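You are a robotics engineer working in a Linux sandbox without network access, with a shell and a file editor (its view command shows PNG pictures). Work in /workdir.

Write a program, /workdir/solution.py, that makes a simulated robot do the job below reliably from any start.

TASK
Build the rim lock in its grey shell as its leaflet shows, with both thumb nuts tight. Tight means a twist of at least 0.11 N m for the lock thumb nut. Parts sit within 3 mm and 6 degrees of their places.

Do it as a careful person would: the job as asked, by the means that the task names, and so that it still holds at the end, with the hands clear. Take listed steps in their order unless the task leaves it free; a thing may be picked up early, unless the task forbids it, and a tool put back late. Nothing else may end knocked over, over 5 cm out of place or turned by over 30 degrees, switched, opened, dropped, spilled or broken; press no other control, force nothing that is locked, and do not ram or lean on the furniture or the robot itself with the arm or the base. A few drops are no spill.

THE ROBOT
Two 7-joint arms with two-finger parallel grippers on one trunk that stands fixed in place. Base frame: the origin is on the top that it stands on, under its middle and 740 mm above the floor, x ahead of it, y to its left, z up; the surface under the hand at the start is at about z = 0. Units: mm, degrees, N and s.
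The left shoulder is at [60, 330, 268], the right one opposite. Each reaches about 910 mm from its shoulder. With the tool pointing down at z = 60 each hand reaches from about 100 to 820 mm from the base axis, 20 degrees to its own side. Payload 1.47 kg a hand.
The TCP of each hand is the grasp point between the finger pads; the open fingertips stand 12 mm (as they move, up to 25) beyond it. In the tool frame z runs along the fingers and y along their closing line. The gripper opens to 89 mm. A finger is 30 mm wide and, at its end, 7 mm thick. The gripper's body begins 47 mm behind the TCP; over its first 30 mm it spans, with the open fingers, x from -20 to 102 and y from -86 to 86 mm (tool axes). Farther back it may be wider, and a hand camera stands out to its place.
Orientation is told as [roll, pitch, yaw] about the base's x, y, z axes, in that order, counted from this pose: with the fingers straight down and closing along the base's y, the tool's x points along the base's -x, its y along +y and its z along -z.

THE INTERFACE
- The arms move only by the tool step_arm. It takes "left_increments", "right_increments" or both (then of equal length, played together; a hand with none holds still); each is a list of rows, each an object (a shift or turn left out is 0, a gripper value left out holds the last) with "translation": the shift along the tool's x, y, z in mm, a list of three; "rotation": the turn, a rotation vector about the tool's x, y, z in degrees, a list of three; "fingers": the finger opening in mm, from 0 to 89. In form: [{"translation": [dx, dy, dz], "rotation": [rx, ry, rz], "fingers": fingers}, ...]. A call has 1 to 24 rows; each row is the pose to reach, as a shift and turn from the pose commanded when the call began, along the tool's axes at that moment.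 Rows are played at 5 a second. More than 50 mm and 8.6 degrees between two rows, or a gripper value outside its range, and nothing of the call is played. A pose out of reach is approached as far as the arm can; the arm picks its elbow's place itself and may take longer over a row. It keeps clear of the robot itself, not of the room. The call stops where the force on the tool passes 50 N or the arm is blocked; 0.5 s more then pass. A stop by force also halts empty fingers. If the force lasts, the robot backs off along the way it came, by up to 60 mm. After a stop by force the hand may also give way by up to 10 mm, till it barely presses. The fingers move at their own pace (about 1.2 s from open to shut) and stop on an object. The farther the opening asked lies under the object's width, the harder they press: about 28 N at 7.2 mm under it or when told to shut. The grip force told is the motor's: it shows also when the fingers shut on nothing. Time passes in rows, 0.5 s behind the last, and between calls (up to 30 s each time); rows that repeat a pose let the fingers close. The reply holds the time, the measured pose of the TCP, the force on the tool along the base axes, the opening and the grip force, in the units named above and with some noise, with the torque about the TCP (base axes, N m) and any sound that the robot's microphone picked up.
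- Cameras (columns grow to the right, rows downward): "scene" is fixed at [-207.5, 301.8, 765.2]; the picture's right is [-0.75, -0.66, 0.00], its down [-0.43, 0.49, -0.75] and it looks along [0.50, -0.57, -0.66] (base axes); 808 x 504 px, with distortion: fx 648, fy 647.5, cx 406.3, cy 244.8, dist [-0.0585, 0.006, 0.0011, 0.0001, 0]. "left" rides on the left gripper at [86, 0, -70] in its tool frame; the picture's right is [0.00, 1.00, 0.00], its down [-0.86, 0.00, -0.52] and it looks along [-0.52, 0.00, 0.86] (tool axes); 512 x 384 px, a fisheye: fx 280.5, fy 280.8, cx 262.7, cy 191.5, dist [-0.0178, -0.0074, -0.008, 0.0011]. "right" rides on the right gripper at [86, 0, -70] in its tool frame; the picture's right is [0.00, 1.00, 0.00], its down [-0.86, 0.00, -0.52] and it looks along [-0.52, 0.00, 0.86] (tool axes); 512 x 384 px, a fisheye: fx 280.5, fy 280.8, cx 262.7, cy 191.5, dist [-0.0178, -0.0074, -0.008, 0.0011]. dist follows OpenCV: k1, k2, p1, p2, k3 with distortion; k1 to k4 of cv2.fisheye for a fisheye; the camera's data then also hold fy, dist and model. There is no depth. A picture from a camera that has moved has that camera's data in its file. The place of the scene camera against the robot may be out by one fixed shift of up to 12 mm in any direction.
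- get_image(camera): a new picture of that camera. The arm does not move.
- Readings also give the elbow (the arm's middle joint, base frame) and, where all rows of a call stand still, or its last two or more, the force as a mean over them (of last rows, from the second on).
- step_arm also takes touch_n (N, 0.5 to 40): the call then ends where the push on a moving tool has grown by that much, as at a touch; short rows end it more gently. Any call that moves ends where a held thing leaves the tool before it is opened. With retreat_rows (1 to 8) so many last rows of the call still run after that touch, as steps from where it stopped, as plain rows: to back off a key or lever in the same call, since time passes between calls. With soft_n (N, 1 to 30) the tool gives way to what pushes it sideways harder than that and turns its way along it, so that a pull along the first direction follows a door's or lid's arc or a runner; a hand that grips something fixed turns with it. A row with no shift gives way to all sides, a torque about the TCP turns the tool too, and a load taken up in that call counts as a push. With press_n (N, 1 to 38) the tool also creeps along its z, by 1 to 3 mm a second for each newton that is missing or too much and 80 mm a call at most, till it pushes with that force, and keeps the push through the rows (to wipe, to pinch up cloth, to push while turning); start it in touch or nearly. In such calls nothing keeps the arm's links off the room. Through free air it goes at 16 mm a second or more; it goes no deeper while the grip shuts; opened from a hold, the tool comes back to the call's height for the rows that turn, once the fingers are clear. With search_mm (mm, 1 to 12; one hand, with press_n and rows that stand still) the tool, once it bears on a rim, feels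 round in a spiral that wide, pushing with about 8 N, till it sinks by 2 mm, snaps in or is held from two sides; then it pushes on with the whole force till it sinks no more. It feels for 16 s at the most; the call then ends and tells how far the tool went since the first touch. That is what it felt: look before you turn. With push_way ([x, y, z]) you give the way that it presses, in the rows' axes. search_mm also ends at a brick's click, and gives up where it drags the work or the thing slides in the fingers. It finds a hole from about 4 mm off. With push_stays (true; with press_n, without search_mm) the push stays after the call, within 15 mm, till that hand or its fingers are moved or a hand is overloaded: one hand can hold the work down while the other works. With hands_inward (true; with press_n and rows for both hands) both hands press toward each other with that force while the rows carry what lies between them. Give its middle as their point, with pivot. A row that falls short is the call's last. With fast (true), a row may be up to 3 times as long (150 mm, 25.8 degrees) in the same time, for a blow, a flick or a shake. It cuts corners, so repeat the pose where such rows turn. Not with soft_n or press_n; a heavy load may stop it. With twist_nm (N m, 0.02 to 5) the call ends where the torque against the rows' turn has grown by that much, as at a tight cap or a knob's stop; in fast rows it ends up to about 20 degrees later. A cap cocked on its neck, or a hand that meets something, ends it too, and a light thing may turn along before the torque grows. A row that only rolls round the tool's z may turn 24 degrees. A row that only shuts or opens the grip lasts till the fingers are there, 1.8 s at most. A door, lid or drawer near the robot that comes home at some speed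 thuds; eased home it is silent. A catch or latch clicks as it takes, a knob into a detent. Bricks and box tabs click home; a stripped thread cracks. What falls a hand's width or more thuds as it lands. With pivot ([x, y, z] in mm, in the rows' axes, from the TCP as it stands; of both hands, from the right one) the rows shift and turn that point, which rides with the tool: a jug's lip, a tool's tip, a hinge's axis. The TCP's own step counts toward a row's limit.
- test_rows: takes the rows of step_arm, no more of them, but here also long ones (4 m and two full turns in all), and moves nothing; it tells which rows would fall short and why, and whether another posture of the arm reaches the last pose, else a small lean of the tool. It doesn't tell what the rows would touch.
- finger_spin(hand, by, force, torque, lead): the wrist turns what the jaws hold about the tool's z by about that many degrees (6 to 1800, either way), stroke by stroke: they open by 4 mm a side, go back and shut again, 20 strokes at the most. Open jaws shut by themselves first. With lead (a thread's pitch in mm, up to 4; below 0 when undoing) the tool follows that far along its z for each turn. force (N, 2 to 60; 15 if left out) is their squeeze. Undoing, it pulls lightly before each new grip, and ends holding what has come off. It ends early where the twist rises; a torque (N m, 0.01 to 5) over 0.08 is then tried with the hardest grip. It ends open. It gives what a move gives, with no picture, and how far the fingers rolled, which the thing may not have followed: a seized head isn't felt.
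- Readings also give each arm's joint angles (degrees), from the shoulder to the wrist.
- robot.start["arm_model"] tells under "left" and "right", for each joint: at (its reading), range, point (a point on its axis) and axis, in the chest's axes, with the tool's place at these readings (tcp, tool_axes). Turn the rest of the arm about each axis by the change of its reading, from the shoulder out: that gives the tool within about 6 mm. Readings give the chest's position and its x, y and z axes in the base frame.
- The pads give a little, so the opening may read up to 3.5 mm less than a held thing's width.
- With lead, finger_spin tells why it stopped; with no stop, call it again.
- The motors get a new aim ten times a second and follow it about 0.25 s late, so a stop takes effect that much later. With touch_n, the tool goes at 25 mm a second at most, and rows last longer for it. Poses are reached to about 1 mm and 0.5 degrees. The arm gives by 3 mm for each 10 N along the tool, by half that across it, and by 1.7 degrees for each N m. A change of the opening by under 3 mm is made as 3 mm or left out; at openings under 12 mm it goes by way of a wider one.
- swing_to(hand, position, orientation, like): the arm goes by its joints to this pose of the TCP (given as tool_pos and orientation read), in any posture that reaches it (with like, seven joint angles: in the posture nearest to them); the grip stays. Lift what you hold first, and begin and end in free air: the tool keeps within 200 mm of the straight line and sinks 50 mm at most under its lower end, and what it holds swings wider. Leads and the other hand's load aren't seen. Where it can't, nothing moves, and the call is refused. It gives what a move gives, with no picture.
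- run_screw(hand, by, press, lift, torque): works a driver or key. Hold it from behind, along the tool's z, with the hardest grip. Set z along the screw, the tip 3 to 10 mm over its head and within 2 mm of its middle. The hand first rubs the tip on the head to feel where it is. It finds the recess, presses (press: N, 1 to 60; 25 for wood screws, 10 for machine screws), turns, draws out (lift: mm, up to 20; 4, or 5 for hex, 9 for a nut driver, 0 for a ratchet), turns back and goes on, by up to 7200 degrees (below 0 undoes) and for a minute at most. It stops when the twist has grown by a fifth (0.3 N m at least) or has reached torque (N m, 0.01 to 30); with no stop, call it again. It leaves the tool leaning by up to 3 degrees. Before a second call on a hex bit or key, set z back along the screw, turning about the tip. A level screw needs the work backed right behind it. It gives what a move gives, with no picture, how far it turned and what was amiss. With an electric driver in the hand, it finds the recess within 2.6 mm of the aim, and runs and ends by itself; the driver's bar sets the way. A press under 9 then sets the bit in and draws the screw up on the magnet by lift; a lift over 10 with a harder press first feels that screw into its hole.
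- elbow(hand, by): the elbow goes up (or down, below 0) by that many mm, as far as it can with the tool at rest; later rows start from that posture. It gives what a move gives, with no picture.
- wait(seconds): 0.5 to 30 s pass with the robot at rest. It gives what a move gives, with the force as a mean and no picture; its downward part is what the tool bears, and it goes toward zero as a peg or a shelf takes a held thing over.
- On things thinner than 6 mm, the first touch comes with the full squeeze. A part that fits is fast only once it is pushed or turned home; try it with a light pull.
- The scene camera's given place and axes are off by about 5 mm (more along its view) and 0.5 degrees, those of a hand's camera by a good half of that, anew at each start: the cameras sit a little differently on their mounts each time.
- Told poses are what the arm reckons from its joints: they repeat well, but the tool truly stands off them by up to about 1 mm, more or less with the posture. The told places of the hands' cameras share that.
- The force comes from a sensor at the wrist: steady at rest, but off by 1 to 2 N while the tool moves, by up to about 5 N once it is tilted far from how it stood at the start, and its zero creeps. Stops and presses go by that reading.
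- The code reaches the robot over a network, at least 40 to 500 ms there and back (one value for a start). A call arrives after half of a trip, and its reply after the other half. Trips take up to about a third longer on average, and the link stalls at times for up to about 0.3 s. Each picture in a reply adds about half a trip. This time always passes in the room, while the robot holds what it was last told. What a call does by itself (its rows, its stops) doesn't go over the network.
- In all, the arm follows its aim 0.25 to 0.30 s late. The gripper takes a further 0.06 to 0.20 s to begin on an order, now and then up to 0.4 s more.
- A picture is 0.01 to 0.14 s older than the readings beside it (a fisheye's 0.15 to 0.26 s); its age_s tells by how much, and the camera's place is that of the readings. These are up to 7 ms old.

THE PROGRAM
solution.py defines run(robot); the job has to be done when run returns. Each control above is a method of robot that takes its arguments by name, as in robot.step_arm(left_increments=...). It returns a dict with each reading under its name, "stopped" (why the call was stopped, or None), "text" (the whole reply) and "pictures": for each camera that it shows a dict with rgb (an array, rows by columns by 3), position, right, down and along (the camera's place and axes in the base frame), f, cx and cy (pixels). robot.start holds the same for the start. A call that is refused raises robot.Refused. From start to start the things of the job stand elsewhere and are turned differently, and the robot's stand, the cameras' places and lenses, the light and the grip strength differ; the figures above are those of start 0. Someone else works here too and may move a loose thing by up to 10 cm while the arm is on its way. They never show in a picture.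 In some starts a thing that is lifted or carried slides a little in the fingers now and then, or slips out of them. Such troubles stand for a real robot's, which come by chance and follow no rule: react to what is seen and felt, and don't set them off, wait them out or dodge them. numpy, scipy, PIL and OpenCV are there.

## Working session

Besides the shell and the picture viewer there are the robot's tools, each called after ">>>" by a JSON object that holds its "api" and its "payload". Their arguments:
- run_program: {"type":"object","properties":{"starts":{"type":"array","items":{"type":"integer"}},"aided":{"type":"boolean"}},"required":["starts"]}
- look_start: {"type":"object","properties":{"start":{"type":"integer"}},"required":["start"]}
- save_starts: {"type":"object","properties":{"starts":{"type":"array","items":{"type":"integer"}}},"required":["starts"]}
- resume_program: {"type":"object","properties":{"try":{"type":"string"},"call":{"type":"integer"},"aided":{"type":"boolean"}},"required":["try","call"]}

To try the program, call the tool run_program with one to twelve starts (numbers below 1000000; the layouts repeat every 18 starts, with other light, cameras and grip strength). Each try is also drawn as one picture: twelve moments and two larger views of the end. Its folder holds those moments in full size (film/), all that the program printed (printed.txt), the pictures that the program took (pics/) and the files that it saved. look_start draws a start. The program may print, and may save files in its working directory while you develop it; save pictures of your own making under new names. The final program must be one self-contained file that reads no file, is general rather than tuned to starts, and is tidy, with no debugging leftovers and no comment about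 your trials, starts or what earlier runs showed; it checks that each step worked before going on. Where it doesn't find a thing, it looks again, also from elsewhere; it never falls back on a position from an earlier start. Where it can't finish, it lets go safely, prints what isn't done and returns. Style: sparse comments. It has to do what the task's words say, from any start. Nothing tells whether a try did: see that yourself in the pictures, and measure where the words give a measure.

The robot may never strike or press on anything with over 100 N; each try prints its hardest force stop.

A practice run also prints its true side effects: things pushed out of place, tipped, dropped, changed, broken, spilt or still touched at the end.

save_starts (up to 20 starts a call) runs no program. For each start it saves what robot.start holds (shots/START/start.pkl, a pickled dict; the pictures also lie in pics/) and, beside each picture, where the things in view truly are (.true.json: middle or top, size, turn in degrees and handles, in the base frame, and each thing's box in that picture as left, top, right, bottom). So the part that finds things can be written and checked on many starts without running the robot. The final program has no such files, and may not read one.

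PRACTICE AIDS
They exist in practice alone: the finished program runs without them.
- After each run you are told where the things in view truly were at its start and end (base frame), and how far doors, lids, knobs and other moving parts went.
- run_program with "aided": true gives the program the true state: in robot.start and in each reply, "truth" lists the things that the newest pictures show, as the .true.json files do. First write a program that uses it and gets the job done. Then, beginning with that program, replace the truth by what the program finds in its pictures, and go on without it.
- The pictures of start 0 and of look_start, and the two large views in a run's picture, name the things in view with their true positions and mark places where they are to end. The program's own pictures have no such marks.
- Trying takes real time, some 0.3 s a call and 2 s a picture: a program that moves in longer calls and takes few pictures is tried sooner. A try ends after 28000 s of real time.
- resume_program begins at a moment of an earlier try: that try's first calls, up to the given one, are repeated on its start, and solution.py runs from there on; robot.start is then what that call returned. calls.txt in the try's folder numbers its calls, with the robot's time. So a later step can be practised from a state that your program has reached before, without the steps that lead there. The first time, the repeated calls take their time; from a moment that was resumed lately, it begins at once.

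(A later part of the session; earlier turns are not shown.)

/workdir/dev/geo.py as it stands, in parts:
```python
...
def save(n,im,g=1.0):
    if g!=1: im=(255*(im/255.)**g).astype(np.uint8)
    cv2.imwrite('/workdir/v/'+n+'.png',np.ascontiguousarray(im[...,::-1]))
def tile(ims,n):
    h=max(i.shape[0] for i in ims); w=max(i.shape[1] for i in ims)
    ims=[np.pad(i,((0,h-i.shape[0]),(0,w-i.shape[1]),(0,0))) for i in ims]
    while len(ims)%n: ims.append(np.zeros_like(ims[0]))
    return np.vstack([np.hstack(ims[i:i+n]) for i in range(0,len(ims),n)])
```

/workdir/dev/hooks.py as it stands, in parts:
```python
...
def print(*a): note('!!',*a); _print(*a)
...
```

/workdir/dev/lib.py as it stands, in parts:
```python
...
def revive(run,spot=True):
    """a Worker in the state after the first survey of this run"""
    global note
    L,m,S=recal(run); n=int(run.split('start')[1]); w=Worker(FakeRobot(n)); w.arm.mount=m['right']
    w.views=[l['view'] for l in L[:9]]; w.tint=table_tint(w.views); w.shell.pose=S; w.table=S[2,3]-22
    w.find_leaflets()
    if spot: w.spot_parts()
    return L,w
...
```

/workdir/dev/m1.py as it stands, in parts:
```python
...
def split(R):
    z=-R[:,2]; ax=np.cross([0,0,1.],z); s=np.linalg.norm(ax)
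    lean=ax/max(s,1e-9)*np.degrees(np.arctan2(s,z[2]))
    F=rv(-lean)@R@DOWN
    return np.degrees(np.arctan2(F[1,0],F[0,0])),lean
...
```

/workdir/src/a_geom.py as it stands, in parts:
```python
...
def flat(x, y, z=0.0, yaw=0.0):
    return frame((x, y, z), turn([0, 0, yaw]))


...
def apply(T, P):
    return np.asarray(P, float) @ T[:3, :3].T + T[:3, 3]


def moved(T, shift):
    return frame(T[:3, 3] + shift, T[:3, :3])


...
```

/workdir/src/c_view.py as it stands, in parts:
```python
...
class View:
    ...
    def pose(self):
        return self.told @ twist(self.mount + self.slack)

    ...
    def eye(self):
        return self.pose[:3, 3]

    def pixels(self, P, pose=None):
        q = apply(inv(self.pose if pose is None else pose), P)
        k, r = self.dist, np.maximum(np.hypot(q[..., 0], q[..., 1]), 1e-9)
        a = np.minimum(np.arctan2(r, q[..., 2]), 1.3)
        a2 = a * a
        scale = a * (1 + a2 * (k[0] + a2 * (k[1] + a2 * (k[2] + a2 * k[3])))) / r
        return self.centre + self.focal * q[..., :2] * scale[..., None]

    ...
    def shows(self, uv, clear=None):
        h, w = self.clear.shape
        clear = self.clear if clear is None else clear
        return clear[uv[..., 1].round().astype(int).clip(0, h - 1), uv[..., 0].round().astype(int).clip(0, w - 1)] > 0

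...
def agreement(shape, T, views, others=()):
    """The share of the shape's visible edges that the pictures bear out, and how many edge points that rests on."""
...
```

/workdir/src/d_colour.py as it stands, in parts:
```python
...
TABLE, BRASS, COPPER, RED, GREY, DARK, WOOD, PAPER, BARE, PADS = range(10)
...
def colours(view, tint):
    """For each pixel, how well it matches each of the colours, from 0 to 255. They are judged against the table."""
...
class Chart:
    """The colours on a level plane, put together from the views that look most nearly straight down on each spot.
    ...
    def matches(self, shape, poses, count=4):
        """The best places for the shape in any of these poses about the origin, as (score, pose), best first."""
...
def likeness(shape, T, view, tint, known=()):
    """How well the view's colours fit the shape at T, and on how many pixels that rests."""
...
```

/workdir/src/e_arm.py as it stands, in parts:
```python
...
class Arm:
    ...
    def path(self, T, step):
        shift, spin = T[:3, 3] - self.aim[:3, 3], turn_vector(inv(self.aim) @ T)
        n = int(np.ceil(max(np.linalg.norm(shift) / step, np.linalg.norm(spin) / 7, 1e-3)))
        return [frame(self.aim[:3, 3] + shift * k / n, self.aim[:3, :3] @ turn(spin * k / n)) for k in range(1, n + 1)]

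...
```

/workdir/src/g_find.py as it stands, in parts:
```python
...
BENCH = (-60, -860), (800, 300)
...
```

View /workdir/runs/026_start45/film.png

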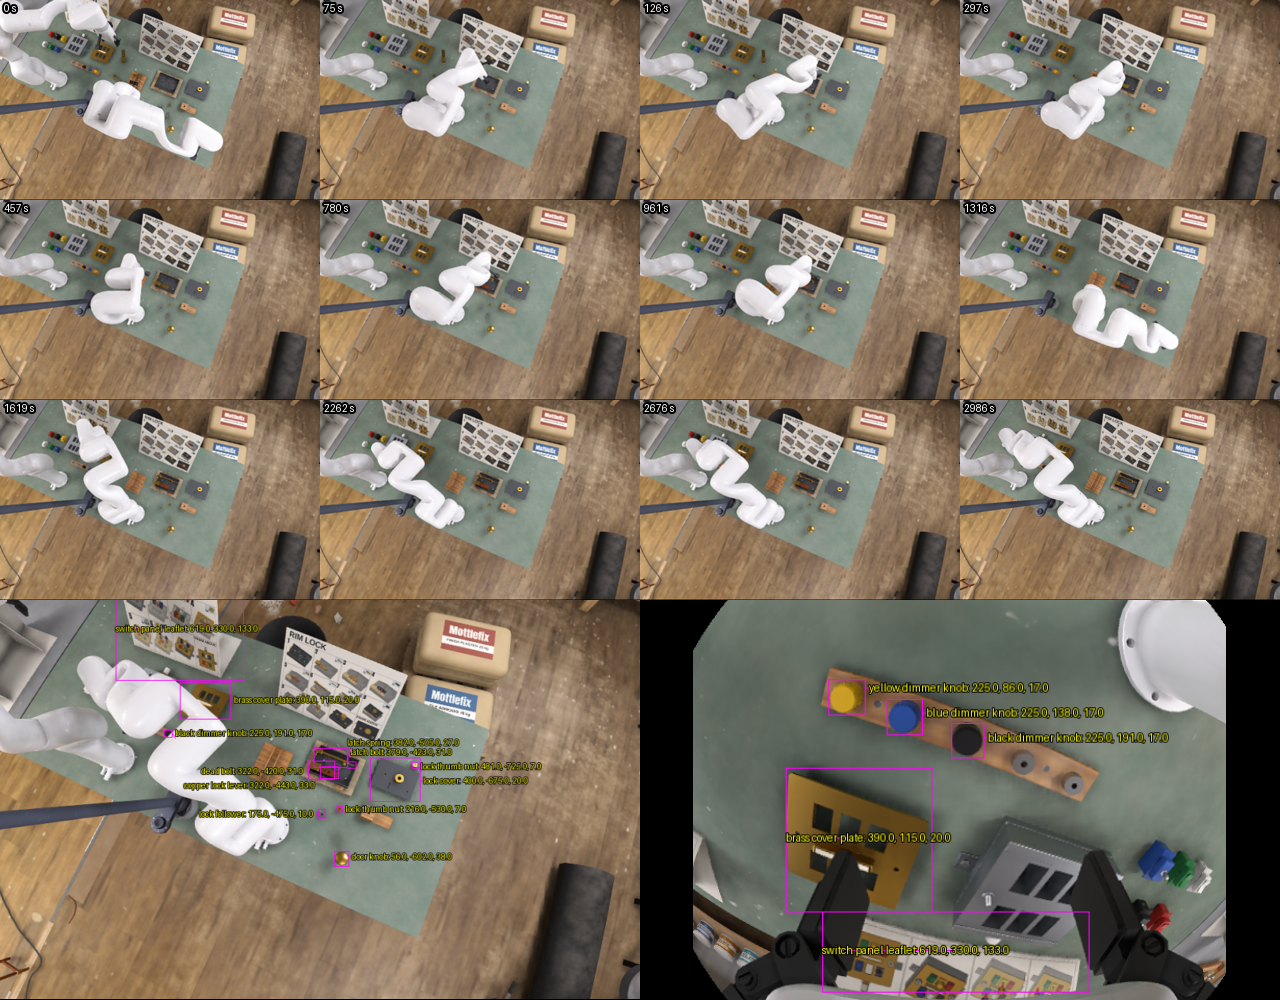

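```bash
cd /workdir && sed -n 60,101p dev/lib.py; python - <<'EOF'
import glob,re,numpy as np
T=[];F=[]
for f in sorted(glob.glob('/workdir/runs/02[3-6]*/notes.txt')):
    name=''
    for l in open(f):
        if l.startswith('=='): name=' '.join(l.split()[1:3])
        if l.startswith('  hunt'):
            v=[float(x) for x in re.findall(r'-?\d+\.?\d*',l)]
            if len(v)<11: continue
            d=min(np.linalg.norm(np.array(v[1:4])-v[k:k+3]) for k in range(6,len(v)-4,5))
            (T if d<5 else F).append((int(v[0]),name[:8],f.split('/')[-2][:3]))
print('true low',sorted(T)[:25],len(T)); print('false high',sorted(set(F))[::-1][:25],len(F))
EOF
grep -h -E "^spotted|^floor|^calib" runs/026_start45/notes.txt | cut -c1-150
```

```text
    print({k:round(float(prm[k]),2) for k in free})
    return prm
SHORT={'dead bolt':'dead bolt','brass lock lever':'brass lever','black lock lever':'black lever','copper lock lever':'copper lever','latch bolt':'latch','lock follower':'follower','latch spring':'spring','lock cover':'cover','door knob':'knob','lock thumb nut':'nut','rim lock leaflet':'leaflet'}
def high(n): return load(f'01[01]_start{n}/'[:-1]+'/..' if 0 else (f'010_start{n}' if n<9 else f'011_start{n}'))
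def truths(L):
    th={}
    for l in L:
        tr=l['truth'] or []
        for t in (tr['things'] if isinstance(tr,dict) else tr):
            if t['name'] in SHORT and not any(u['name']==t['name'] and np.linalg.norm(np.subtract(u['centre'],t['centre']))<5 for u in th.values()): th[len(th)]=t
    return [(SHORT[t['name']],t) for t in th.values()]
def note(*a): print(*a)
class FakeRobot:
    class Refused(Exception): pass
    def __init__(s,n): s.start=pickle.load(open(f'/workdir/shots/{n%18}/start.pkl','rb'))
import re
def recal(run):
    L,m=load(run)
    line=[l for l in open(f'/workdir/runs/{run}/notes.txt') if l.startswith('calibrated')][0]
    nums=[float(x) for x in re.findall(r'-?\d+\.?\d*',line)]; n=int(nums[0]); S0=flat(*nums[7:11])
    vs=[l['view'] for l in L[9:9+n]]
    S=calibrate(shell_shape(),S0,vs,0)
    return L,m,S
def true_of(l,name):
    tr=l['truth'] or []
    return [t for t in (tr['things'] if isinstance(tr,dict) else tr) if t['name']==name]
def revive(run,spot=True):
    """a Worker in the state after the first survey of this run"""
    global note
    L,m,S=recal(run); n=int(run.split('start')[1]); w=Worker(FakeRobot(n)); w.arm.mount=m['right']
    w.views=[l['view'] for l in L[:9]]; w.tint=table_tint(w.views); w.shell.pose=S; w.table=S[2,3]-22
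    w.find_leaflets()
    if spot: w.spot_parts()
    return L,w
def set_arm(w,l):
    R=l['R']; a=Rotation.from_matrix(R@DOWN).as_euler('xyz',degrees=True)
    w.link.readings=dict(w.link.readings,**{'right_tool_pos':l['p'],'right_orientation':a,'right_gripper_width':l['w'],'right_joint angles':l['q']}); w.arm.aim=w.arm.pose
def plan_map(pts,marks=(),s=0.5):
    im=np.full((int(1600*s),int(1100*s),3),255,np.uint8); f=lambda p:(int((p[0]+200)*s),int((700-p[1])*s))
    for p in pts[np.argsort(pts[:,2])]: cv2.circle(im,f(p),1,(int(min(p[2],255)),100,255-int(min(max(p[2],0),255))),-1)
    for p in marks: cv2.drawMarker(im,f(p),(0,160,0),0,10,2)
    return im
true low [(-9, 'brass le', '023'), (-9, 'copper l', '023'), (0, 'black le', '023'), (0, 'black le', '023'), (0, 'black le', '023'), (0, 'black le', '023'), (0, 'black le', '023'), (0, 'brass le', '024'), (0, 'brass le', '024'), (0, 'follower', '024'), (0, 'follower', '024'), (0, 'follower', '024'), (0, 'follower', '024'), (1, 'black le', '023'), (1, 'black le', '023'), (1, 'black le', '023'), (1, 'black le', '023'), (1, 'black le', '023'), (1, 'black le', '023'), (1, 'black le', '023'), (1, 'black le', '023'), (1, 'black le', '023'), (1, 'black le', '023'), (1, 'black le', '023'), (1, 'black le', '023')] 290
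false high [(120, 'black le', '025'), (112, 'follower', '026'), (111, 'follower', '026'), (111, 'black le', '025'), (110, 'follower', '026'), (109, 'follower', '026'), (109, 'black le', '025'), (108, 'follower', '026'), (108, 'black le', '025'), (107, 'follower', '026'), (107, 'black le', '025'), (106, 'follower', '026'), (105, 'follower', '026'), (104, 'follower', '026'), (103, 'follower', '026'), (102, 'black le', '025'), (101, 'black le', '025'), (100, 'black le', '025'), (91, 'black le', '025'), (87, 'brass le', '025'), (86, 'brass le', '025'), (86, 'black le', '025'), (85, 'brass le', '025'), (85, 'black le', '025'), (84, 'brass le', '025')] 139
floor -0.45 (-0.75 -0.01 0.41 0.14 -0.11 -0.04)
calibrated 11 (-0.76 -0.21 0.80 0.13 -0.11 -0.05) (349.61 -449.95 21.84) -89.45 (0.81 8804)
spotted (follower) missing
spotted (follower) missing
```

```bash
cd /workdir && python - <<'EOF'
import glob,re,numpy as np
T=[];F=[]
for f in sorted(glob.glob('/workdir/runs/02[5-6]*/notes.txt')):
    name=''
    for l in open(f):
        if l.startswith('=='): name=' '.join(l.split()[1:3])
        if l.startswith('  hunt'):
            v=[float(x) for x in re.findall(r'-?\d+\.?\d*',l)]
            if len(v)<11: continue
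            d=min(np.linalg.norm(np.array(v[1:4])-v[k:k+3]) for k in range(6,len(v)-4,5))
            if d<5: T.append((int(v[0]),name[:7],f.split('/')[-2][1:3]))
print('true low',sorted(T)[:25],len(T))
EOF
sed -n 1,5p runs/026_start45/notes.txt | cut -c1-100; grep -n -B1 -A3 "== follower" runs/026_start45/notes.txt | cut -c1-120
cat > /tmp/t.py <<'EOF'
import sys; sys.path.insert(0,'/workdir/dev')
from lib import *
L,w=revive('026_start45',False); part=w.named['follower']
import pickle
P=np.array([175,-475,10.]); IM=[]
for i in list(range(9))+list(range(165,200)):
    v=L[i]['view']
    if v.shows(v.pixels(P)) and (P-v.eye)@v.pose[:3,2]>0:
        c=v.pixels(P).astype(int).clip(50,None); im=cv2.resize((255*(v.rgb/255.)**0.7).astype(np.uint8)[c[1]-50:c[1]+50,c[0]-50:c[0]+50],(200,200),interpolation=cv2.INTER_CUBIC)
        T=flat(175,-475,0,-33); T=moved(T,P*(1,1,0)-apply(T,part.centre)*(1,1,0))
        print(i,v.eye.round(),np.array(likeness(part.shape,T,v,w.tint)),np.array(agreement(part.shape,T,[v])))
        g=cv2.resize(colours(v,w.tint)[c[1]-50:c[1]+50,c[0]-50:c[0]+50][...,[GREY,TABLE,DARK]],(200,200))
        IM.append(np.vstack([im,g]))
save('a',tile(IM,6))
ch=Chart(w.views,w.tint,*BENCH,18,2,w.posts+w.tall+[w.shell.cloud])
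print([(round(float(s),2),*T[:2,3].round()) for s,T in ch.matches(part.shape,[flat(0,0,0,a) for a in range(0,360,23)],12)])
EOF
python /tmp/t.py | sed 's/np.float64//g'
```

```text
true low [(60, 'brass l', '25'), (82, 'brass l', '25'), (136, 'black l', '25'), (137, 'black l', '25'), (138, 'black l', '25'), (139, 'black l', '25'), (139, 'black l', '25'), (139, 'black l', '25'), (141, 'black l', '25'), (141, 'black l', '25'), (141, 'black l', '25'), (142, 'black l', '25'), (143, 'black l', '25'), (146, 'black l', '25'), (150, 'black l', '25'), (157, 'black l', '26'), (158, 'black l', '25'), (158, 'brass l', '25'), (159, 'brass l', '25'), (168, 'followe', '26'), (168, 'followe', '26'), (169, 'black l', '25'), (169, 'copper ', '25'), (172, 'copper ', '25'), (173, 'black l', '26')] 50
floor -0.45 (-0.75 -0.01 0.41 0.14 -0.11 -0.04)
calibrated 11 (-0.76 -0.21 0.80 0.13 -0.11 -0.05) (349.61 -449.95 21.84) -89.45 (0.81 8804)
spotted (follower) missing
== dead bolt 145.80 28
  recognise ((1.99 426.73 -47.55 -0.32) (0.94 353.31 65.90 -0.11))
206-  check latch spring (0.77 0.50 0.37) 1.72 (0.75 277) [#164 true [382.0, -505.0, 27.0] yaw 90.0 tilt 0 | est [ 382.6
207:== follower 1485.40 165
208-spotted (follower) missing
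209-  recognise ((0.77 219.63 191.44 -0.21) (0.62 340.79 312.42 -0.16))
210-  hunt 108 (218.41 189.23 13.24) -19.84 97.29 (((175.00 -475.00 10.00) -33.00 0))
0 [ 143. -639.  405.] [  0.5 235. ] [ 0.26 84.  ]
1 [ 337. -489.  406.] [  0.56 246.  ] [ 0.33 86.  ]
2 [ 369. -246.  405.] [ 0.29 44.03] [ 0.23 52.  ]
3 [219. -53. 406.] [  0.15 148.  ] [ 0.5 86. ]
7 [ 535. -549.  416.] [  0.33 185.  ] [ 0.39 86.  ]
8 [ 361. -757.  417.] [  0.36 198.  ] [ 0.45 85.  ]
165 [ 196. -619.  406.] [  0.56 245.  ] [ 0.32 85.  ]
166 [ 361. -439.  406.] [  0.51 237.  ] [ 0.35 86.  ]
168 [169. -30. 406.] [  0.14 148.  ] [ 0.49 86.  ]
172 [ 565. -464.  416.] [  0.39 171.  ] [ 0.36 86.  ]
173 [ 432. -698.  416.] [  0.37 193.  ] [ 0.44 85.  ]
174 [  15. -592.  208.] [  0.43 585.  ] [ 0.27 81.  ]
175 [ 214. -548.  208.] [  0.65 942.  ] [ 0.39 85.  ]
176 [ 323. -375.  207.] [  0.41 612.  ] [ 0.29 86.  ]
178 [106. -68. 207.] [  0.08 244.  ] [ 0.53 86.  ]
182 [ 464. -468.  207.] [  0.34 418.  ] [ 0.4 86. ]
183 [ 358. -636.  208.] [  0.37 532.  ] [ 0.59 85.  ]
184 [ 186. -737.  208.] [  0.32 461.  ] [ 0.42 81.  ]
186 [ -41. -907.  208.] [ 0.01 23.09] [0. 0.]
187 [ 153. -909.  207.] [  0.16 216.  ] [ 0.5 78. ]
188 [ 336. -847.  207.] [  0.21 264.  ] [ 0.58 83.  ]
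189 [ 490. -729.  208.] [  0.24 269.  ] [ 0.44 85.  ]
[(0.82, (224.0), (188.0)), (0.75, (744.0), (-52.0)), (0.71, (744.0), (-40.0)), (0.69, (788.0), (-40.0)), (0.69, (258.0), (-206.0)), (0.6, (260.0), (-234.0)), (0.51, (744.0), (6.0)), (0.48, (740.0), (-670.0)), (0.48, (224.0), (240.0)), (0.47, (170.0), (-482.0)), (0.46, (744.0), (-10.0)), (0.4, (-22.0), (-334.0))]
```

View /workdir/v/a.png

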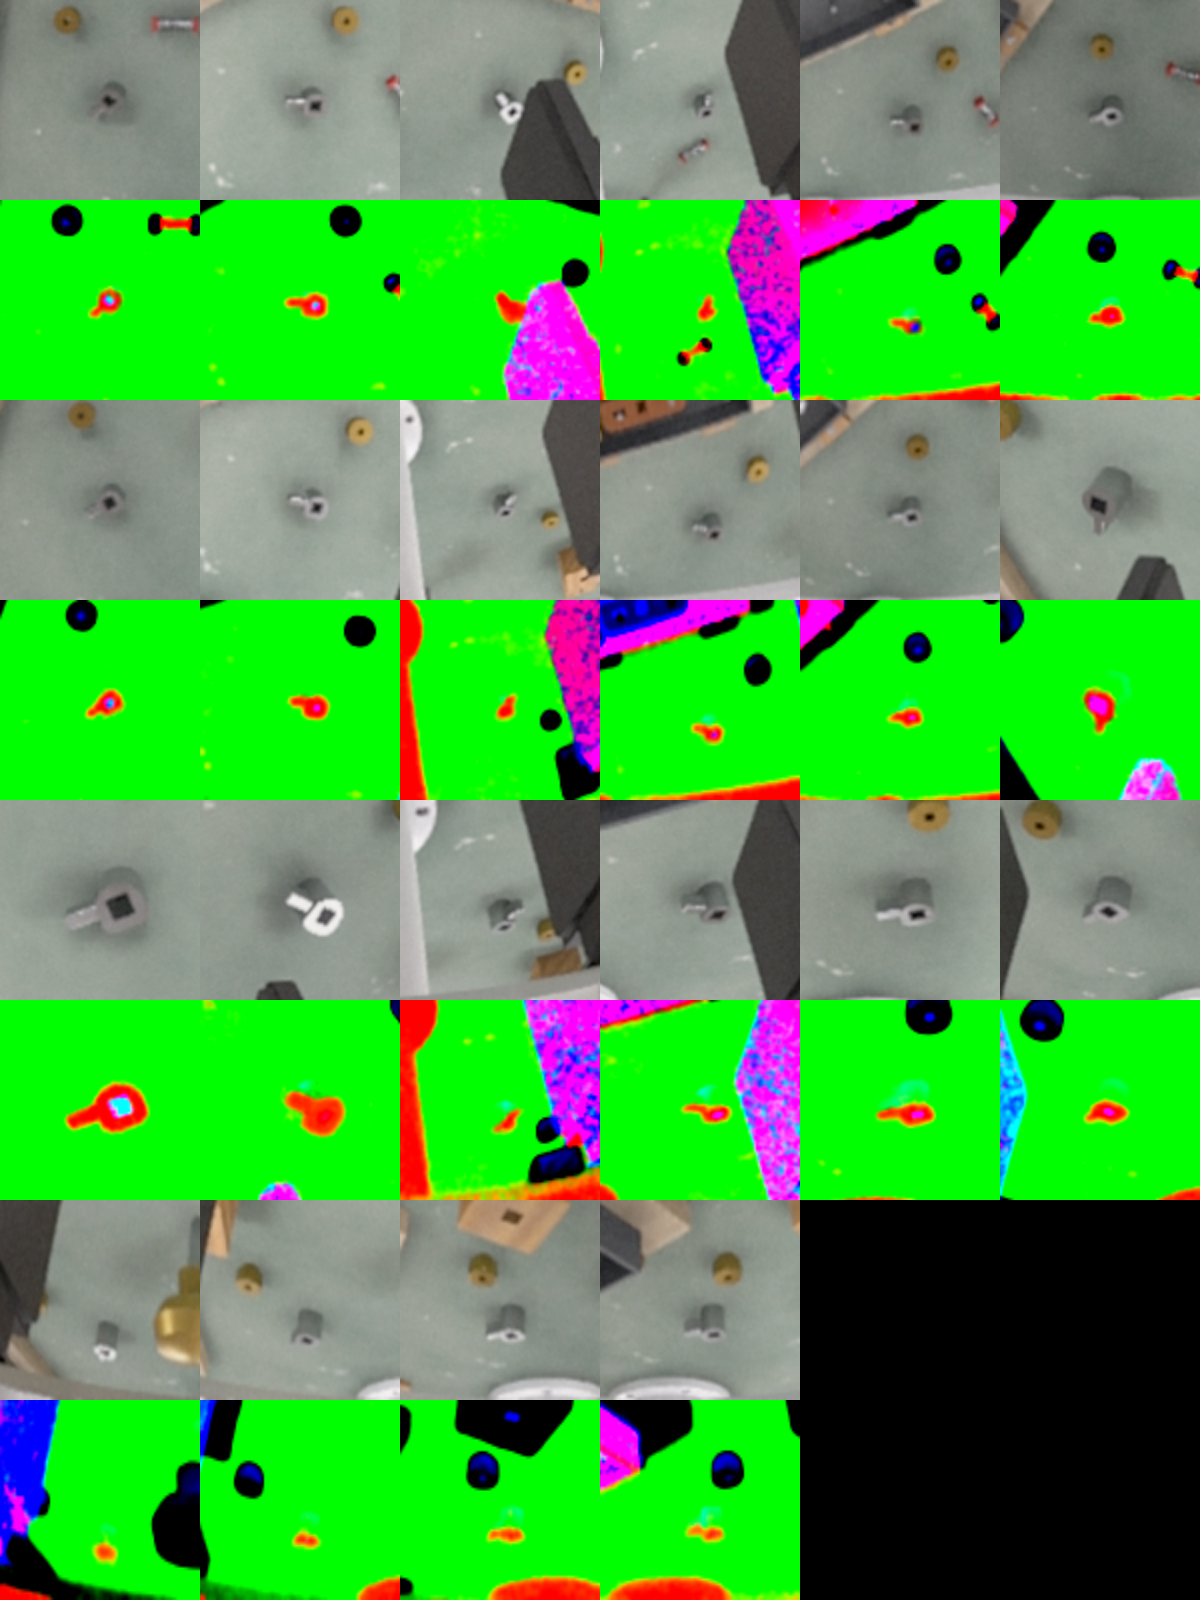

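```bash
cd /workdir && sed -n 5,54p runs/026_start45/notes.txt | grep -v carried | cut -c1-175 | sed -n '1,22p;29,40p'; echo ...; sed -n 114,146p runs/026_start45/notes.txt | grep -v -E "carried|shell|test" | cut -c1-175 | head -24; echo; grep -h "recognise" runs/026*/notes.txt | sed 's/.*((\([0-9.]*\).*/\1/' | sort -n | uniq | awk '$1>0.8' | head -20 | tr '\n' ' '
```

```text
  recognise ((1.99 426.73 -47.55 -0.32) (0.94 353.31 65.90 -0.11))
  plan (0 0 0) 0.00 cost 2.05 span 39.00 opening 49.00 seat True
  pick 1.95 [#30 true [428.0, -48.0, 9.0] yaw 29.0 tilt 0 | est [426.9 -47.5   7.9] 29.4]
  width 38.70
  gripped 0.74 [#31 d [ 0.3 -1.3  1.2] dyaw -1 tilt 0/0.0]
    in hand 0 0.63 0.76 (0.55 -0.18 -0.23 -0.22 -1.17 -0.16) False [#32 d [0.6 0.7 0.8] dyaw -0 tilt 0/0.1]
    shell (0.07 0.61 0.00 0.00 0.00 0.00) (0.76 610)
    in hand 0 0.67 0.80 (0.28 -0.06 -0.06 -0.21 -1.84 -0.27) False [#33 d [0.1 0.7 0.9] dyaw -0 tilt 0/0.1]
    shell (-0.10 0.83 0.00 0.00 0.00 -0.01) (0.72 576)
  down (0 0 0) 19.89 (0.02 0.38) (0.20 0.30 -1.80)
  down (0 0 0) 19.69 (0.42 0.38) (0.00 -0.30 -0.20)
    in hand 0 0.68 0.82 (0.27 -0.05 -0.08 -0.17 -1.84 -0.28) False [#34 d [0.6 0.8 0.4] dyaw -0 tilt 0/0.4]
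  down (0.00 0.80 0) 20.19 (0.02 0.69) (-0.10 0.20 -1.70)
  down (0.00 0.80 0) 20.19 (0.42 0.79) (0.00 0.30 -2.00)
  down (0.00 -0.80 0) 19.79 (0.12 0.18) (-0.10 0.10 -1.90)
  down (0.00 -0.80 0) 19.49 (1.13 -0.12) (-0.20 0.30 -0.10)
    in hand 0 0.65 0.82 (0.25 -0.08 -0.11 -0.04 -2.05 -0.30) False [#35 d [0.1 0.2 0.7] dyaw -0 tilt 1/0.3]
  down (0.80 0.00 0) 19.69 (0.22 0.68) (0.10 0.10 -1.90)
  down (0.80 0.00 0) 19.59 (0.32 -0.12) (-0.10 0.10 -1.80)
  down (-0.80 0.00 0) 18.29 (-0.46 -0.52) (-0.10 0.10 -1.60)
  down (-0.80 0.00 0) 17.99 (-0.56 -0.72) (0.00 0.20 -1.90)
    in hand 0 0.68 0.83 (0.14 -0.01 -0.07 -0.09 -2.11 -0.32) False [#36 d [0.8 0.3 0.4] dyaw -1 tilt 1/0.3]
  down (1.50 0.00 0) 19.49 (0.41 0.39) (0.20 0.20 -2.00)
  down (-1.50 0.00 0) 19.59 (0.34 -0.12) (0.00 0.10 -2.10)
  down (-1.50 0.00 0) 19.59 (0.54 -0.11) (0.00 0.10 -2.10)
!! the dead bolt does not go in; trying again
    in hand 0 0.62 0.77 (0.19 -0.05 -0.13 0.07 -1.89 -0.33) False [#38 d [0.9 0.6 0.9] dyaw -1 tilt 1/0.2]
  put down (120.14 -715.95) 0.00 0.19
  recognise ((1.95 120.40 -716.21 0.04) (0.35 229.61 -666.19 -0.12))
  plan (0 0 0) 0.00 cost 1.03 span 39.00 opening 49.00 seat True
  pick 1.92 [#41 true [120.0, -717.0, 9.0] yaw -161.0 tilt 0 | est [ 120.3 -716.3    8.3] -160.4]
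  width 38.70
  gripped 0.79 [#42 d [ 0.1 -0.7  0.9] dyaw -0 tilt 0/0.0]
    in hand 0 0.68 0.80 (0.39 0.01 -0.11 -0.22 -1.60 -0.23) False [#43 d [0.2 0.4 0.3] dyaw -1 tilt 0/0.1]
...
== latch bolt 730.10 87
  recognise ((1.85 231.94 -107.68 -0.13) (0.43 227.10 -191.19 -0.07))
  plan (90 0 0) 0.00 cost 2.00 span 8.20 opening 18.20 seat True
  pick 1.71 [#89 true [236.0, -109.0, 9.0] yaw 76.0 tilt 0 | est [ 235.8 -108.7    8.1] 77.2]
  floor True 0.56
  width 8.00
  gripped 0.59 [#90 d [ 0.5 -0.2  0.3] dyaw -1 tilt 0/0.0]
    in hand 0 0.67 0.67 (-0.73 0.10 0.01 -0.01 -4.55 -0.03) True [#91 d [ 0.7 -1.7  0.2] dyaw -1 tilt 0/4.5]
    in hand 0 0.69 0.71 (0.08 0.04 -0.05 -0.02 -1.04 0.01) False [#92 d [ 0.2 -1.6  0.9] dyaw -1 tilt 4/0.1]
  down (0 0 0) 23.05 (1.78 -0.56) (-0.20 0.70 -0.30)
  down (0 0 0) 23.05 (1.97 -0.26) (-0.40 0.40 -1.40)
    in hand 0 0.67 0.72 (0.22 0.07 -0.03 0.01 -1.63 -0.03) False [#93 d [ 0.1 -1.4  1. ] dyaw -0 tilt 4/0.4]
  down (0.00 0.80 0) 22.65 (2.15 -0.46) (-0.50 0.20 0.00)
  down (0.00 0.80 0) 22.25 (1.92 -0.56) (-0.60 0.60 -0.50)
  down (0.00 -0.80 0) 2.55 (0.67 -0.02) (0.40 0.10 0.20)
  down (0.00 -0.80 0) 2.05 (0.52 -0.02) (1.60 1.00 -1.70)
  check latch bolt (2.47 0.34 0.52) 1.73 (0.75 1051) [#97 true [378.0, -425.0, 31.0] yaw -90.0 tilt 0 | est [ 377.7 -425.2   29.8] -89.5]
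  recognise ((-3.14 420.74 -409.74 -0.16) (-3.50 360.62 -356.52 -0.18))
  hunt 181 (377.82 -425.20 29.80) -89.39 0.00 (((378.00 -425.00 31.00) -90.00 0))
  plan (90 0 0) 0.00 cost 26.59 span 8.20 opening 13.20 seat True
  push -2.52 (-129.98 28.10 0.51) (0.00 0.00 -1.00) 50 (12.00 0.01 0.00) True
    pushed (13.50 0.50 0.53) (-0.50 3.60 0.70)
  recognise ((-3.42 360.86 -356.75 -0.18) (-3.64 286.45 -411.49 -0.14))
  hunt 181 (378.76 -431.83 29.85) -88.98 0.00 (((379.00 -432.00 31.00) -90.00 0))

1.04 1.07 1.48 1.51 1.52 1.54 1.55 1.56 1.57 1.60 1.64 1.66 1.67 1.68 1.70 1.72 1.73 1.74 1.75 1.76 
```

```bash
cd /workdir && awk '/== latch spring/{k=1} /== cover/{k=0} k' runs/026_start42/notes.txt | grep -v -E "carried|    shell" | cut -c1-190 | head -44
```

```text
== latch spring 520.00 85
  recognise ((2.00 451.33 -322.41 0.07) (0.83 452.76 -292.43 -0.13))
  plan (90 0 0) 0.00 cost 4.30 span 9.70 opening 14.70 seat True
  pick 1.81 [#87 true [452.0, -322.0, 5.0] yaw 83.0 tilt 0 | est [ 451.3 -322.4    4.9] 83.5]
  floor True -0.09
  width 10.10
  gripped 0.58 [#88 d [0.7 0.4 0.2] dyaw -1 tilt 0/0.0]
    in hand 0 0.56 0.58 (0.04 0.08 -0.01 -0.01 0.88 0.02) False [#89 d [ 0.3 -0.6  0.1] dyaw -1 tilt 0/0.4]
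    in hand 0 0.62 0.64 (0.09 -0.03 -0.02 0.00 0.94 -0.01) False [#90 d [ 0.3 -0.3  0.4] dyaw -0 tilt 0/0.1]
  down (0 0 0) 6.28 (0.40 -0.87) (1.00 0.20 1.20)
  down (0 0 0) 5.98 (0.20 -0.37) (1.10 0.20 0.90)
    in hand 0 0.36 0.33 (-1.13 -0.00 0.00 0.00 1.16 -0.00) False [#91 d [ 0.2 -0.   0.1] dyaw -0 tilt 0/0.1]
    in hand 7 0.51 0.51 (-2.27 0.00 0.09 0.00 6.24 -0.00) True [#91 d [ 0.2 -1.9  0.1] dyaw -0 tilt 0/6.3]
  down (0.00 0.80 0) 7.76 (-0.96 0.01) (0.90 0.60 1.00)
  down (0.00 0.80 0) 7.86 (-0.87 -0.09) (0.60 0.30 1.60)
  down (0.00 -0.80 0) 4.36 (-0.69 -0.49) (1.10 0.50 1.40)
  down (0.00 -0.80 0) 4.36 (-0.69 -0.69) (0.50 0.60 1.40)
    in hand 0 0.37 0.40 (-0.27 0.00 0.00 -0.00 0.99 0.00) False [#92 d [ 0.9 -2.2  0.4] dyaw -0 tilt 6/0.4]
    in hand 7 0.50 0.50 (-2.19 -0.00 0.09 -0.00 6.16 0.00) True [#92 d [ 0.9 -4.   0.5] dyaw -0 tilt 6/6.2]
!! the latch spring has turned in the fingers; trying again
    in hand 0 0.51 0.55 (0.31 -0.00 0.00 0.00 -0.50 -0.00) False [#93 d [ 0.7 -3.5  0.1] dyaw -0 tilt 6/6.2]
  put down (408.00 -176.00) 0.00 4.19
  recognise ((2.00 409.36 -174.37 -0.20) (0.86 432.52 -155.35 -0.18))
  plan (90 0 0) 0.00 cost 1.96 span 9.70 opening 19.70 seat True
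  pick 1.92 [#96 true [410.0, -174.0, 5.0] yaw 39.0 tilt 0 | est [ 409.4 -174.4    4.6] 39.7]
  floor True 0.23
  width 10.10
  gripped 0.56 [#97 d [-0.1  0.3  0.1] dyaw -1 tilt 0/0.0]
    in hand 0 0.52 0.56 (-0.17 0.01 -0.04 0.00 0.93 -0.00) False [#98 d [ 0.1 -0.3 -0.1] dyaw -1 tilt 0/0.1]
    in hand 0 0.56 0.59 (-0.07 0.01 -0.05 0.00 0.68 0.00) False [#99 d [ 1.  -0.1  0.5] dyaw -0 tilt 0/0.1]
    in hand 0 0.54 0.57 (-0.11 0.05 -0.04 -0.00 0.66 0.01) False [#100 d [ 0.3 -0.4  0.2] dyaw -1 tilt 0/0.1]
  down (0 0 0) 1.77 (0.62 -0.27) (0.40 0.10 1.30)
  check latch spring (0.77 0.56 0.15) 1.42 (0.62 262) [#104 true [383.0, -406.0, 27.0] yaw -91.0 tilt 0 | est [ 383.4 -406.6   27.2] -90.0]
== follower 666.20 105
  recognise ((1.80 204.10 -202.65 -0.15) (0.11 205.57 -95.88 -0.20))
  plan (90 -12 0) 12.00 cost 20.96 span 31.30 opening 41.30 seat False
  pick 1.25 [#107 true [210.0, -205.0, 10.0] yaw -109.0 tilt 0 | est [ 210.2 -204.9    9.7] -110.3]
  floor True 5.96
!! the fingers met something above the follower; trying again
  recognise ((1.72 204.05 -202.64 -0.02) (0.11 205.78 -94.99 -0.19))
  plan pinch 15.00 cost 27.29 span 5.40 opening 15.40 seat False
  pick 1.03 [#110 true [210.0, -205.0, 10.0] yaw -109.0 tilt 0 | est [ 210.2 -204.8    9.8] -109.8]
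  width 6.10
  put down (153.77 -691.87) 0.00 0.56
```

```bash
cd /workdir && sed -n 5,54p runs/026_start45/notes.txt | grep -E "down|shell|check" | cut -c1-150; python dev/s3.py 026_start45:33,34,36,44 >/dev/null; cat dev/s3.py
```

```text
    shell (0.07 0.61 0.00 0.00 0.00 0.00) (0.76 610)
    shell (-0.10 0.83 0.00 0.00 0.00 -0.01) (0.72 576)
  down (0 0 0) 19.89 (0.02 0.38) (0.20 0.30 -1.80)
  down (0 0 0) 19.69 (0.42 0.38) (0.00 -0.30 -0.20)
  down (0.00 0.80 0) 20.19 (0.02 0.69) (-0.10 0.20 -1.70)
  down (0.00 0.80 0) 20.19 (0.42 0.79) (0.00 0.30 -2.00)
  down (0.00 -0.80 0) 19.79 (0.12 0.18) (-0.10 0.10 -1.90)
  down (0.00 -0.80 0) 19.49 (1.13 -0.12) (-0.20 0.30 -0.10)
  down (0.80 0.00 0) 19.69 (0.22 0.68) (0.10 0.10 -1.90)
  down (0.80 0.00 0) 19.59 (0.32 -0.12) (-0.10 0.10 -1.80)
  down (-0.80 0.00 0) 18.29 (-0.46 -0.52) (-0.10 0.10 -1.60)
  down (-0.80 0.00 0) 17.99 (-0.56 -0.72) (0.00 0.20 -1.90)
  down (0.00 1.50 0) 19.89 (0.23 -0.00) (0.10 0.20 -2.00)
  down (0.00 1.50 0) 19.79 (0.63 -0.00) (0.00 0.10 -2.00)
  down (0.00 -1.50 0) 19.79 (-0.38 0.27) (0.10 0.20 -2.00)
  down (0.00 -1.50 0) 19.49 (0.02 0.37) (-0.20 0.40 -1.10)
  down (1.50 0.00 0) 19.39 (-0.09 0.28) (-0.10 0.10 -2.10)
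  down (1.50 0.00 0) 19.49 (0.41 0.39) (0.20 0.20 -2.00)
  down (-1.50 0.00 0) 19.59 (0.34 -0.12) (0.00 0.10 -2.10)
  down (-1.50 0.00 0) 19.59 (0.54 -0.11) (0.00 0.10 -2.10)
  put down (120.14 -715.95) 0.00 0.19
    shell (0.12 0.76 0.00 0.00 0.00 0.03) (0.77 589)
    shell (-0.02 0.54 0.00 0.00 0.00 0.04) (0.73 579)
    shell (-0.10 0.66 0.00 0.00 0.00 0.03) (0.73 584)
  down (0 0 0) 0.44 (-0.50 -0.01) (-0.10 0.20 -1.90)
  check dead bolt (0.41 0.20 1.08) 1.76 (0.74 1027) [#49 true [322.0, -420.0, 31.0] yaw -90.0 tilt 0 | est [ 321.1 -420.1   30.3] -89.4]
import sys; sys.path.insert(0,'/workdir/dev')
from lib import *
ims=[]
for a in sys.argv[1:]:
    run,ids=a.split(':'); L=raw_log(run)
    for i in ids.split(','):
        l=L[int(i)]; ims.append(l['pic']['rgb']); print(run,i,l['t'],l['p'].round(),l['q'].round())
save('a',tile(ims,3))
```

```bash
cd /workdir && for d in runs/026* runs/025*; do echo -n "$(basename $d): "; awk '/^==/{p=$2} /  down/{printf "%s:%s ",substr(p,1,3),$5}' $d/notes.txt | cut -c1-330; echo; done; grep -h "    shell" runs/026*/notes.txt | awk '{gsub(/[()]/,""); x=$2;y=$3; n++; sx+=x*x; sy+=y*y} END{print n, sqrt(sx/n), sqrt(sy/n)}'
```

```text
026_start40: dea:20.94 dea:20.54 dea:1.54 bra:9.07 bla:10.37 bla:6.07 cop:7.37 cop:2.77 lat:2.55 lat:2.85 lat:2.85 lat:2.35 lat:2.17 fol:0.20 cov:0.72 fir:5.15 sec:5.05 kno:28.62 kno:27.82 kno:28.22 kno:-0.08 

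026_start41: dea:19.78 dea:-0.12 bra:9.07 bla:3.67 cop:3.47 lat:0.16 lat:0.77 fol:0.30 cov:1.22 fir:5.55 sec:5.35 kno:-0.09 

026_start42: dea:0.52 bra:9.37 bla:10.27 bla:6.37 cop:3.37 lat:22.15 lat:2.55 lat:5.65 lat:5.55 lat:4.65 lat:2.25 lat:6.28 lat:5.98 lat:7.76 lat:7.86 lat:4.36 lat:4.36 lat:1.77 fol:0.30 cov:0.09 fir:5.75 sec:5.45 kno:23.69 kno:-0.31 

026_start43: dea:20.58 dea:20.18 dea:20.48 dea:20.08 dea:0.88 bra:9.17 bla:6.07 cop:3.27 lat:0.16 lat:1.17 fol:0.00 cov:0.96 fir:5.15 sec:5.35 kno:0.03 

026_start44: dea:0.24 bra:9.27 bla:6.17 cop:3.17 lat:0.36 lat:1.97 fol:0.20 cov:0.70 fir:5.55 sec:5.55 kno:13.60 kno:-0.20 

026_start45: dea:19.89 dea:19.69 dea:20.19 dea:20.19 dea:19.79 dea:19.49 dea:19.69 dea:19.59 dea:18.29 dea:17.99 dea:19.89 dea:19.79 dea:19.79 dea:19.49 dea:19.39 dea:19.49 dea:19.59 dea:19.59 dea:0.44 bra:9.54 bla:6.77 cop:2.97 lat:23.05 lat:23.05 lat:22.65 lat:22.25 lat:2.55 lat:2.05 lat:0.36 lat:2.10 

025_start0: dea:20.73 dea:20.63 dea:20.83 dea:20.73 dea:15.83 dea:0.53 

025_start12: dea:0.59 bra:9.37 bla:6.37 cop:3.47 

025_start14: dea:0.37 bra:9.57 

025_start4: dea:1.53 bla:6.27 cop:3.57 

025_start7: dea:20.45 dea:0.95 bra:9.27 bla:6.36 cop:3.57 

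159 0.232187 0.213515
```

```bash
cd /workdir && for d in runs/02[0-6]*; do awk -v r=$(basename $d | sed 's/_start/_/') '/^==/{p=$2" "$3} /gripped/{g=$2} /in hand.*True/{print r,substr(p,1,7),"g",g,$0}' $d/notes.txt 2>/dev/null; done | sed 's/  *in hand//; s/ True//; s/\(\.[0-9]\)[0-9]\([ )]\)/\1\2/4g' | cut -c1-150 | awk '$2!="cover"' | head -50
```

```text
020_10 copper  g (1.32 0 0.79 0.79 (-0.1 -0.1 -0.0 0.2 4.0 -0.2) [#82 d [-1.1  2.   0.8] dyaw 2 tilt 7/4.0]
020_10 latch b g (0.12 1 0.72 0.72 (1.3 0.2 0.1 0.0 3.0 0.0) [#96 d [-1.4 -0.7 -3.1] dyaw 0 tilt 2/3.2]
020_10 knob 17 g (-0.14 0 0.28 0.28 (1.3 0.4 -0.0 -0.3 1.5 0.1) [#181 d [-2.  -0.8 -6.5] dyaw -180 tilt 2/1.7]
020_10 knob 17 g (-0.14 18 0.69 0.69 (2.1 0.2 4.7 -0.7 -0.6 0.1) [#181 d [-1.4 -0.3 -1.6] dyaw -180 tilt 2/1.1]
020_11 dead bo g (0.29 5 0.81 0.81 (1.0 0.2 0.3 -0.4 -2.6 -0.0) [#29 d [ 0.5 -0.  -1.4] dyaw 1 tilt 0/2.7]
020_13 dead bo g (0.63 0 0.79 0.79 (0.4 0.0 -0.1 -0.3 -2.4 -0.2) [#26 d [ 1.2  0.3 -0.1] dyaw -0 tilt 0/2.2]
020_13 latch b g (0.08 1 0.66 0.66 (0.6 0.3 -0.1 -0.0 2.9 -0.4) [#59 d [0.  0.3 0.4] dyaw -1 tilt 0/3.0]
020_16 latch b g (-0.02 0 0.82 0.82 (0.0 -0.0 -0.1 -0.4 -0.6 -0.6) [#103 d [ 0.4  0.1 -0.8] dyaw -0 tilt 6/6.0]
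020_6 copper  g (0.32 0 0.80 0.80 (0.4 0.4 -0.6 0.2 0.3 0.1) [#102 d [ 0.1  0.1 -0.6] dyaw 0 tilt 6/6.2]
020_7 latch b g (0.32 0 0.66 0.66 (0.4 0.0 -0.1 -0.0 2.4 0.0) [#66 d [ 0.  -0.1  0.9] dyaw -0 tilt 0/2.5]
020_8 followe g (0.08 0 0.78 0.78 (0.5 0.3 -0.3 -0.5 -0.1 -1.7) [#123 d [-0.9 -0.7 -1.1] dyaw -0 tilt 8/7.8]
021_1 brass l g (0.15 0 0.68 0.68 (0.5 0.3 0.0 -0.8 -0.8 -2.5) [#90 d [-0.5 -0.3 -0.2] dyaw 0 tilt 1/1.2]
021_1 brass l g (0.09 0 0.77 0.77 (0.8 0.0 -0.1 -0.7 -1.0 -3.0) [#95 d [-0.2  0.4 -0.6] dyaw 0 tilt 5/5.5]
021_13 latch b g (0.02 0 0.69 0.69 (0.4 0.2 -0.1 -0.0 2.4 -0.3) [#58 d [ 0.3 -0.1  0.9] dyaw -1 tilt 0/2.6]
021_15 latch b g (0.10 0 0.73 0.73 (-0.5 0.8 -0.1 0.1 -0.0 -0.4) [#61 d [ 0.3  0.5 -0.3] dyaw -0 tilt 0/0.4]
021_15 second  g (0.03 0 0.68 0.68 (-1.1 0.2 -0.0 0.0 -0.5 0.0) [#110 d [ 0.3 -0.1 -0.7] dyaw 111 tilt 0/0.5]
021_3 dead bo g (-0.01 0 0.62 0.62 (0.0 0.1 -0.0 -0.4 -2.5 0.3) [#32 d [2.1 0.7 2.4] dyaw 2 tilt 5/2.5]
021_7 latch b g (0.08 0 0.68 0.68 (0.2 0.0 -0.1 -0.0 2.5 0.2) [#63 d [ 0.5 -0.5  1.1] dyaw 0 tilt 0/2.4]
023_13 copper  g 0.49 8 0.46 0.46 (-2.7 -0.0 -0.2 0.0 -8.2 -0.0) [#98 d [ 0.9 -2.4  0.3] dyaw 0 tilt 0/7.9]
023_13 latch b g 0.70 1 0.66 0.66 (0.8 0.3 -0.1 0.0 3.3 -0.4) [#115 d [-0.5 -0.3  0.6] dyaw -0 tilt 0/3.4]
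023_16 black l g 0.75 0 0.80 0.80 (0.0 0.1 -0.2 -1.0 -2.1 -3.0) [#141 d [-0.1 -0.1 -0.8] dyaw 0 tilt 5/4.6]
023_3 dead bo g 0.84 0 0.78 0.78 (1.2 -0.1 0.6 0.4 -0.8 0.3) [#24 d [-0.6 -0.2 -1.5] dyaw -0 tilt 1/1.3]
023_3 copper  g 0.30 0 0.69 0.69 (-1.3 0.0 -0.0 -0.0 -0.3 -0.0) [#77 d [ 0.3  0.2 -0.5] dyaw 1 tilt 180/0.4]
023_7 latch b g 0.59 0 0.63 0.63 (0.1 0.1 -0.1 -0.0 1.7 0.1) [#88 d [0.4 0.4 0.1] dyaw 0 tilt 0/1.5]
023_7 first t g 0.13 0 0.71 0.71 (1.5 0.5 -0.0 0.0 -0.1 -0.0) [#162 d [ 0.2  0.2 -0.1] dyaw 6 tilt 1/0.5]
024_0 latch b g 0.58 0 0.74 0.74 (0.1 0.2 -0.1 -0.0 2.4 -0.1) [#136 d [-0.  -0.5  1. ] dyaw -0 tilt 0/2.5]
024_13 latch b g 0.72 2 0.64 0.64 (-0.5 0.2 -0.0 -0.0 -1.2 0.2) [#131 d [ 0.8 -0.   0.9] dyaw 0 tilt 0/1.4]
024_15 latch b g 0.64 0 0.71 0.71 (-0.9 0.0 0.2 -0.0 -1.9 0.1) [#137 d [ 0.4 -0.9  0.5] dyaw -1 tilt 0/2.0]
026_40 latch b g 0.63 0 0.69 0.69 (-0.9 0.0 0.0 0.0 -3.6 -0.1) [#80 d [ 0.8 -1.4  0.2] dyaw -0 tilt 0/3.6]
026_42 latch b g 0.64 1 0.70 0.70 (0.2 0.3 -0.0 0.0 3.3 0.0) [#77 d [0.5 0.2 0.8] dyaw 0 tilt 0/3.1]
026_42 latch s g 0.58 7 0.51 0.51 (-2.2 0.0 0.0 0.0 6.2 -0.0) [#91 d [ 0.2 -1.9  0.1] dyaw -0 tilt 0/6.3]
026_42 latch s g 0.58 7 0.50 0.50 (-2.1 -0.0 0.0 -0.0 6.1 0.0) [#92 d [ 0.9 -4.   0.5] dyaw -0 tilt 6/6.2]
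026_43 knob 17 g 0.64 0 0.68 0.68 (0.3 0.0 0.4 2.0 0.3 0.0) [#213 d [ 0.   0.3 -0.3] dyaw -180 tilt 2/2.0]
026_45 brass l g 0.34 0 0.63 0.63 (-1.2 0.1 -0.0 -0.0 0.1 0.0) [#54 d [ 0.6 -0.1 -0.4] dyaw -0 tilt 0/0.2]
026_45 latch b g 0.59 0 0.67 0.67 (-0.7 0.1 0.0 -0.0 -4.5 -0.0) [#91 d [ 0.7 -1.7  0.2] dyaw -1 tilt 0/4.5]
026_45 latch s g 0.55 0 0.67 0.67 (1.6 -0.0 0.0 0.0 1.0 -0.0) [#159 d [-0.3  0.  -0.5] dyaw 179 tilt 0/1.0]
```

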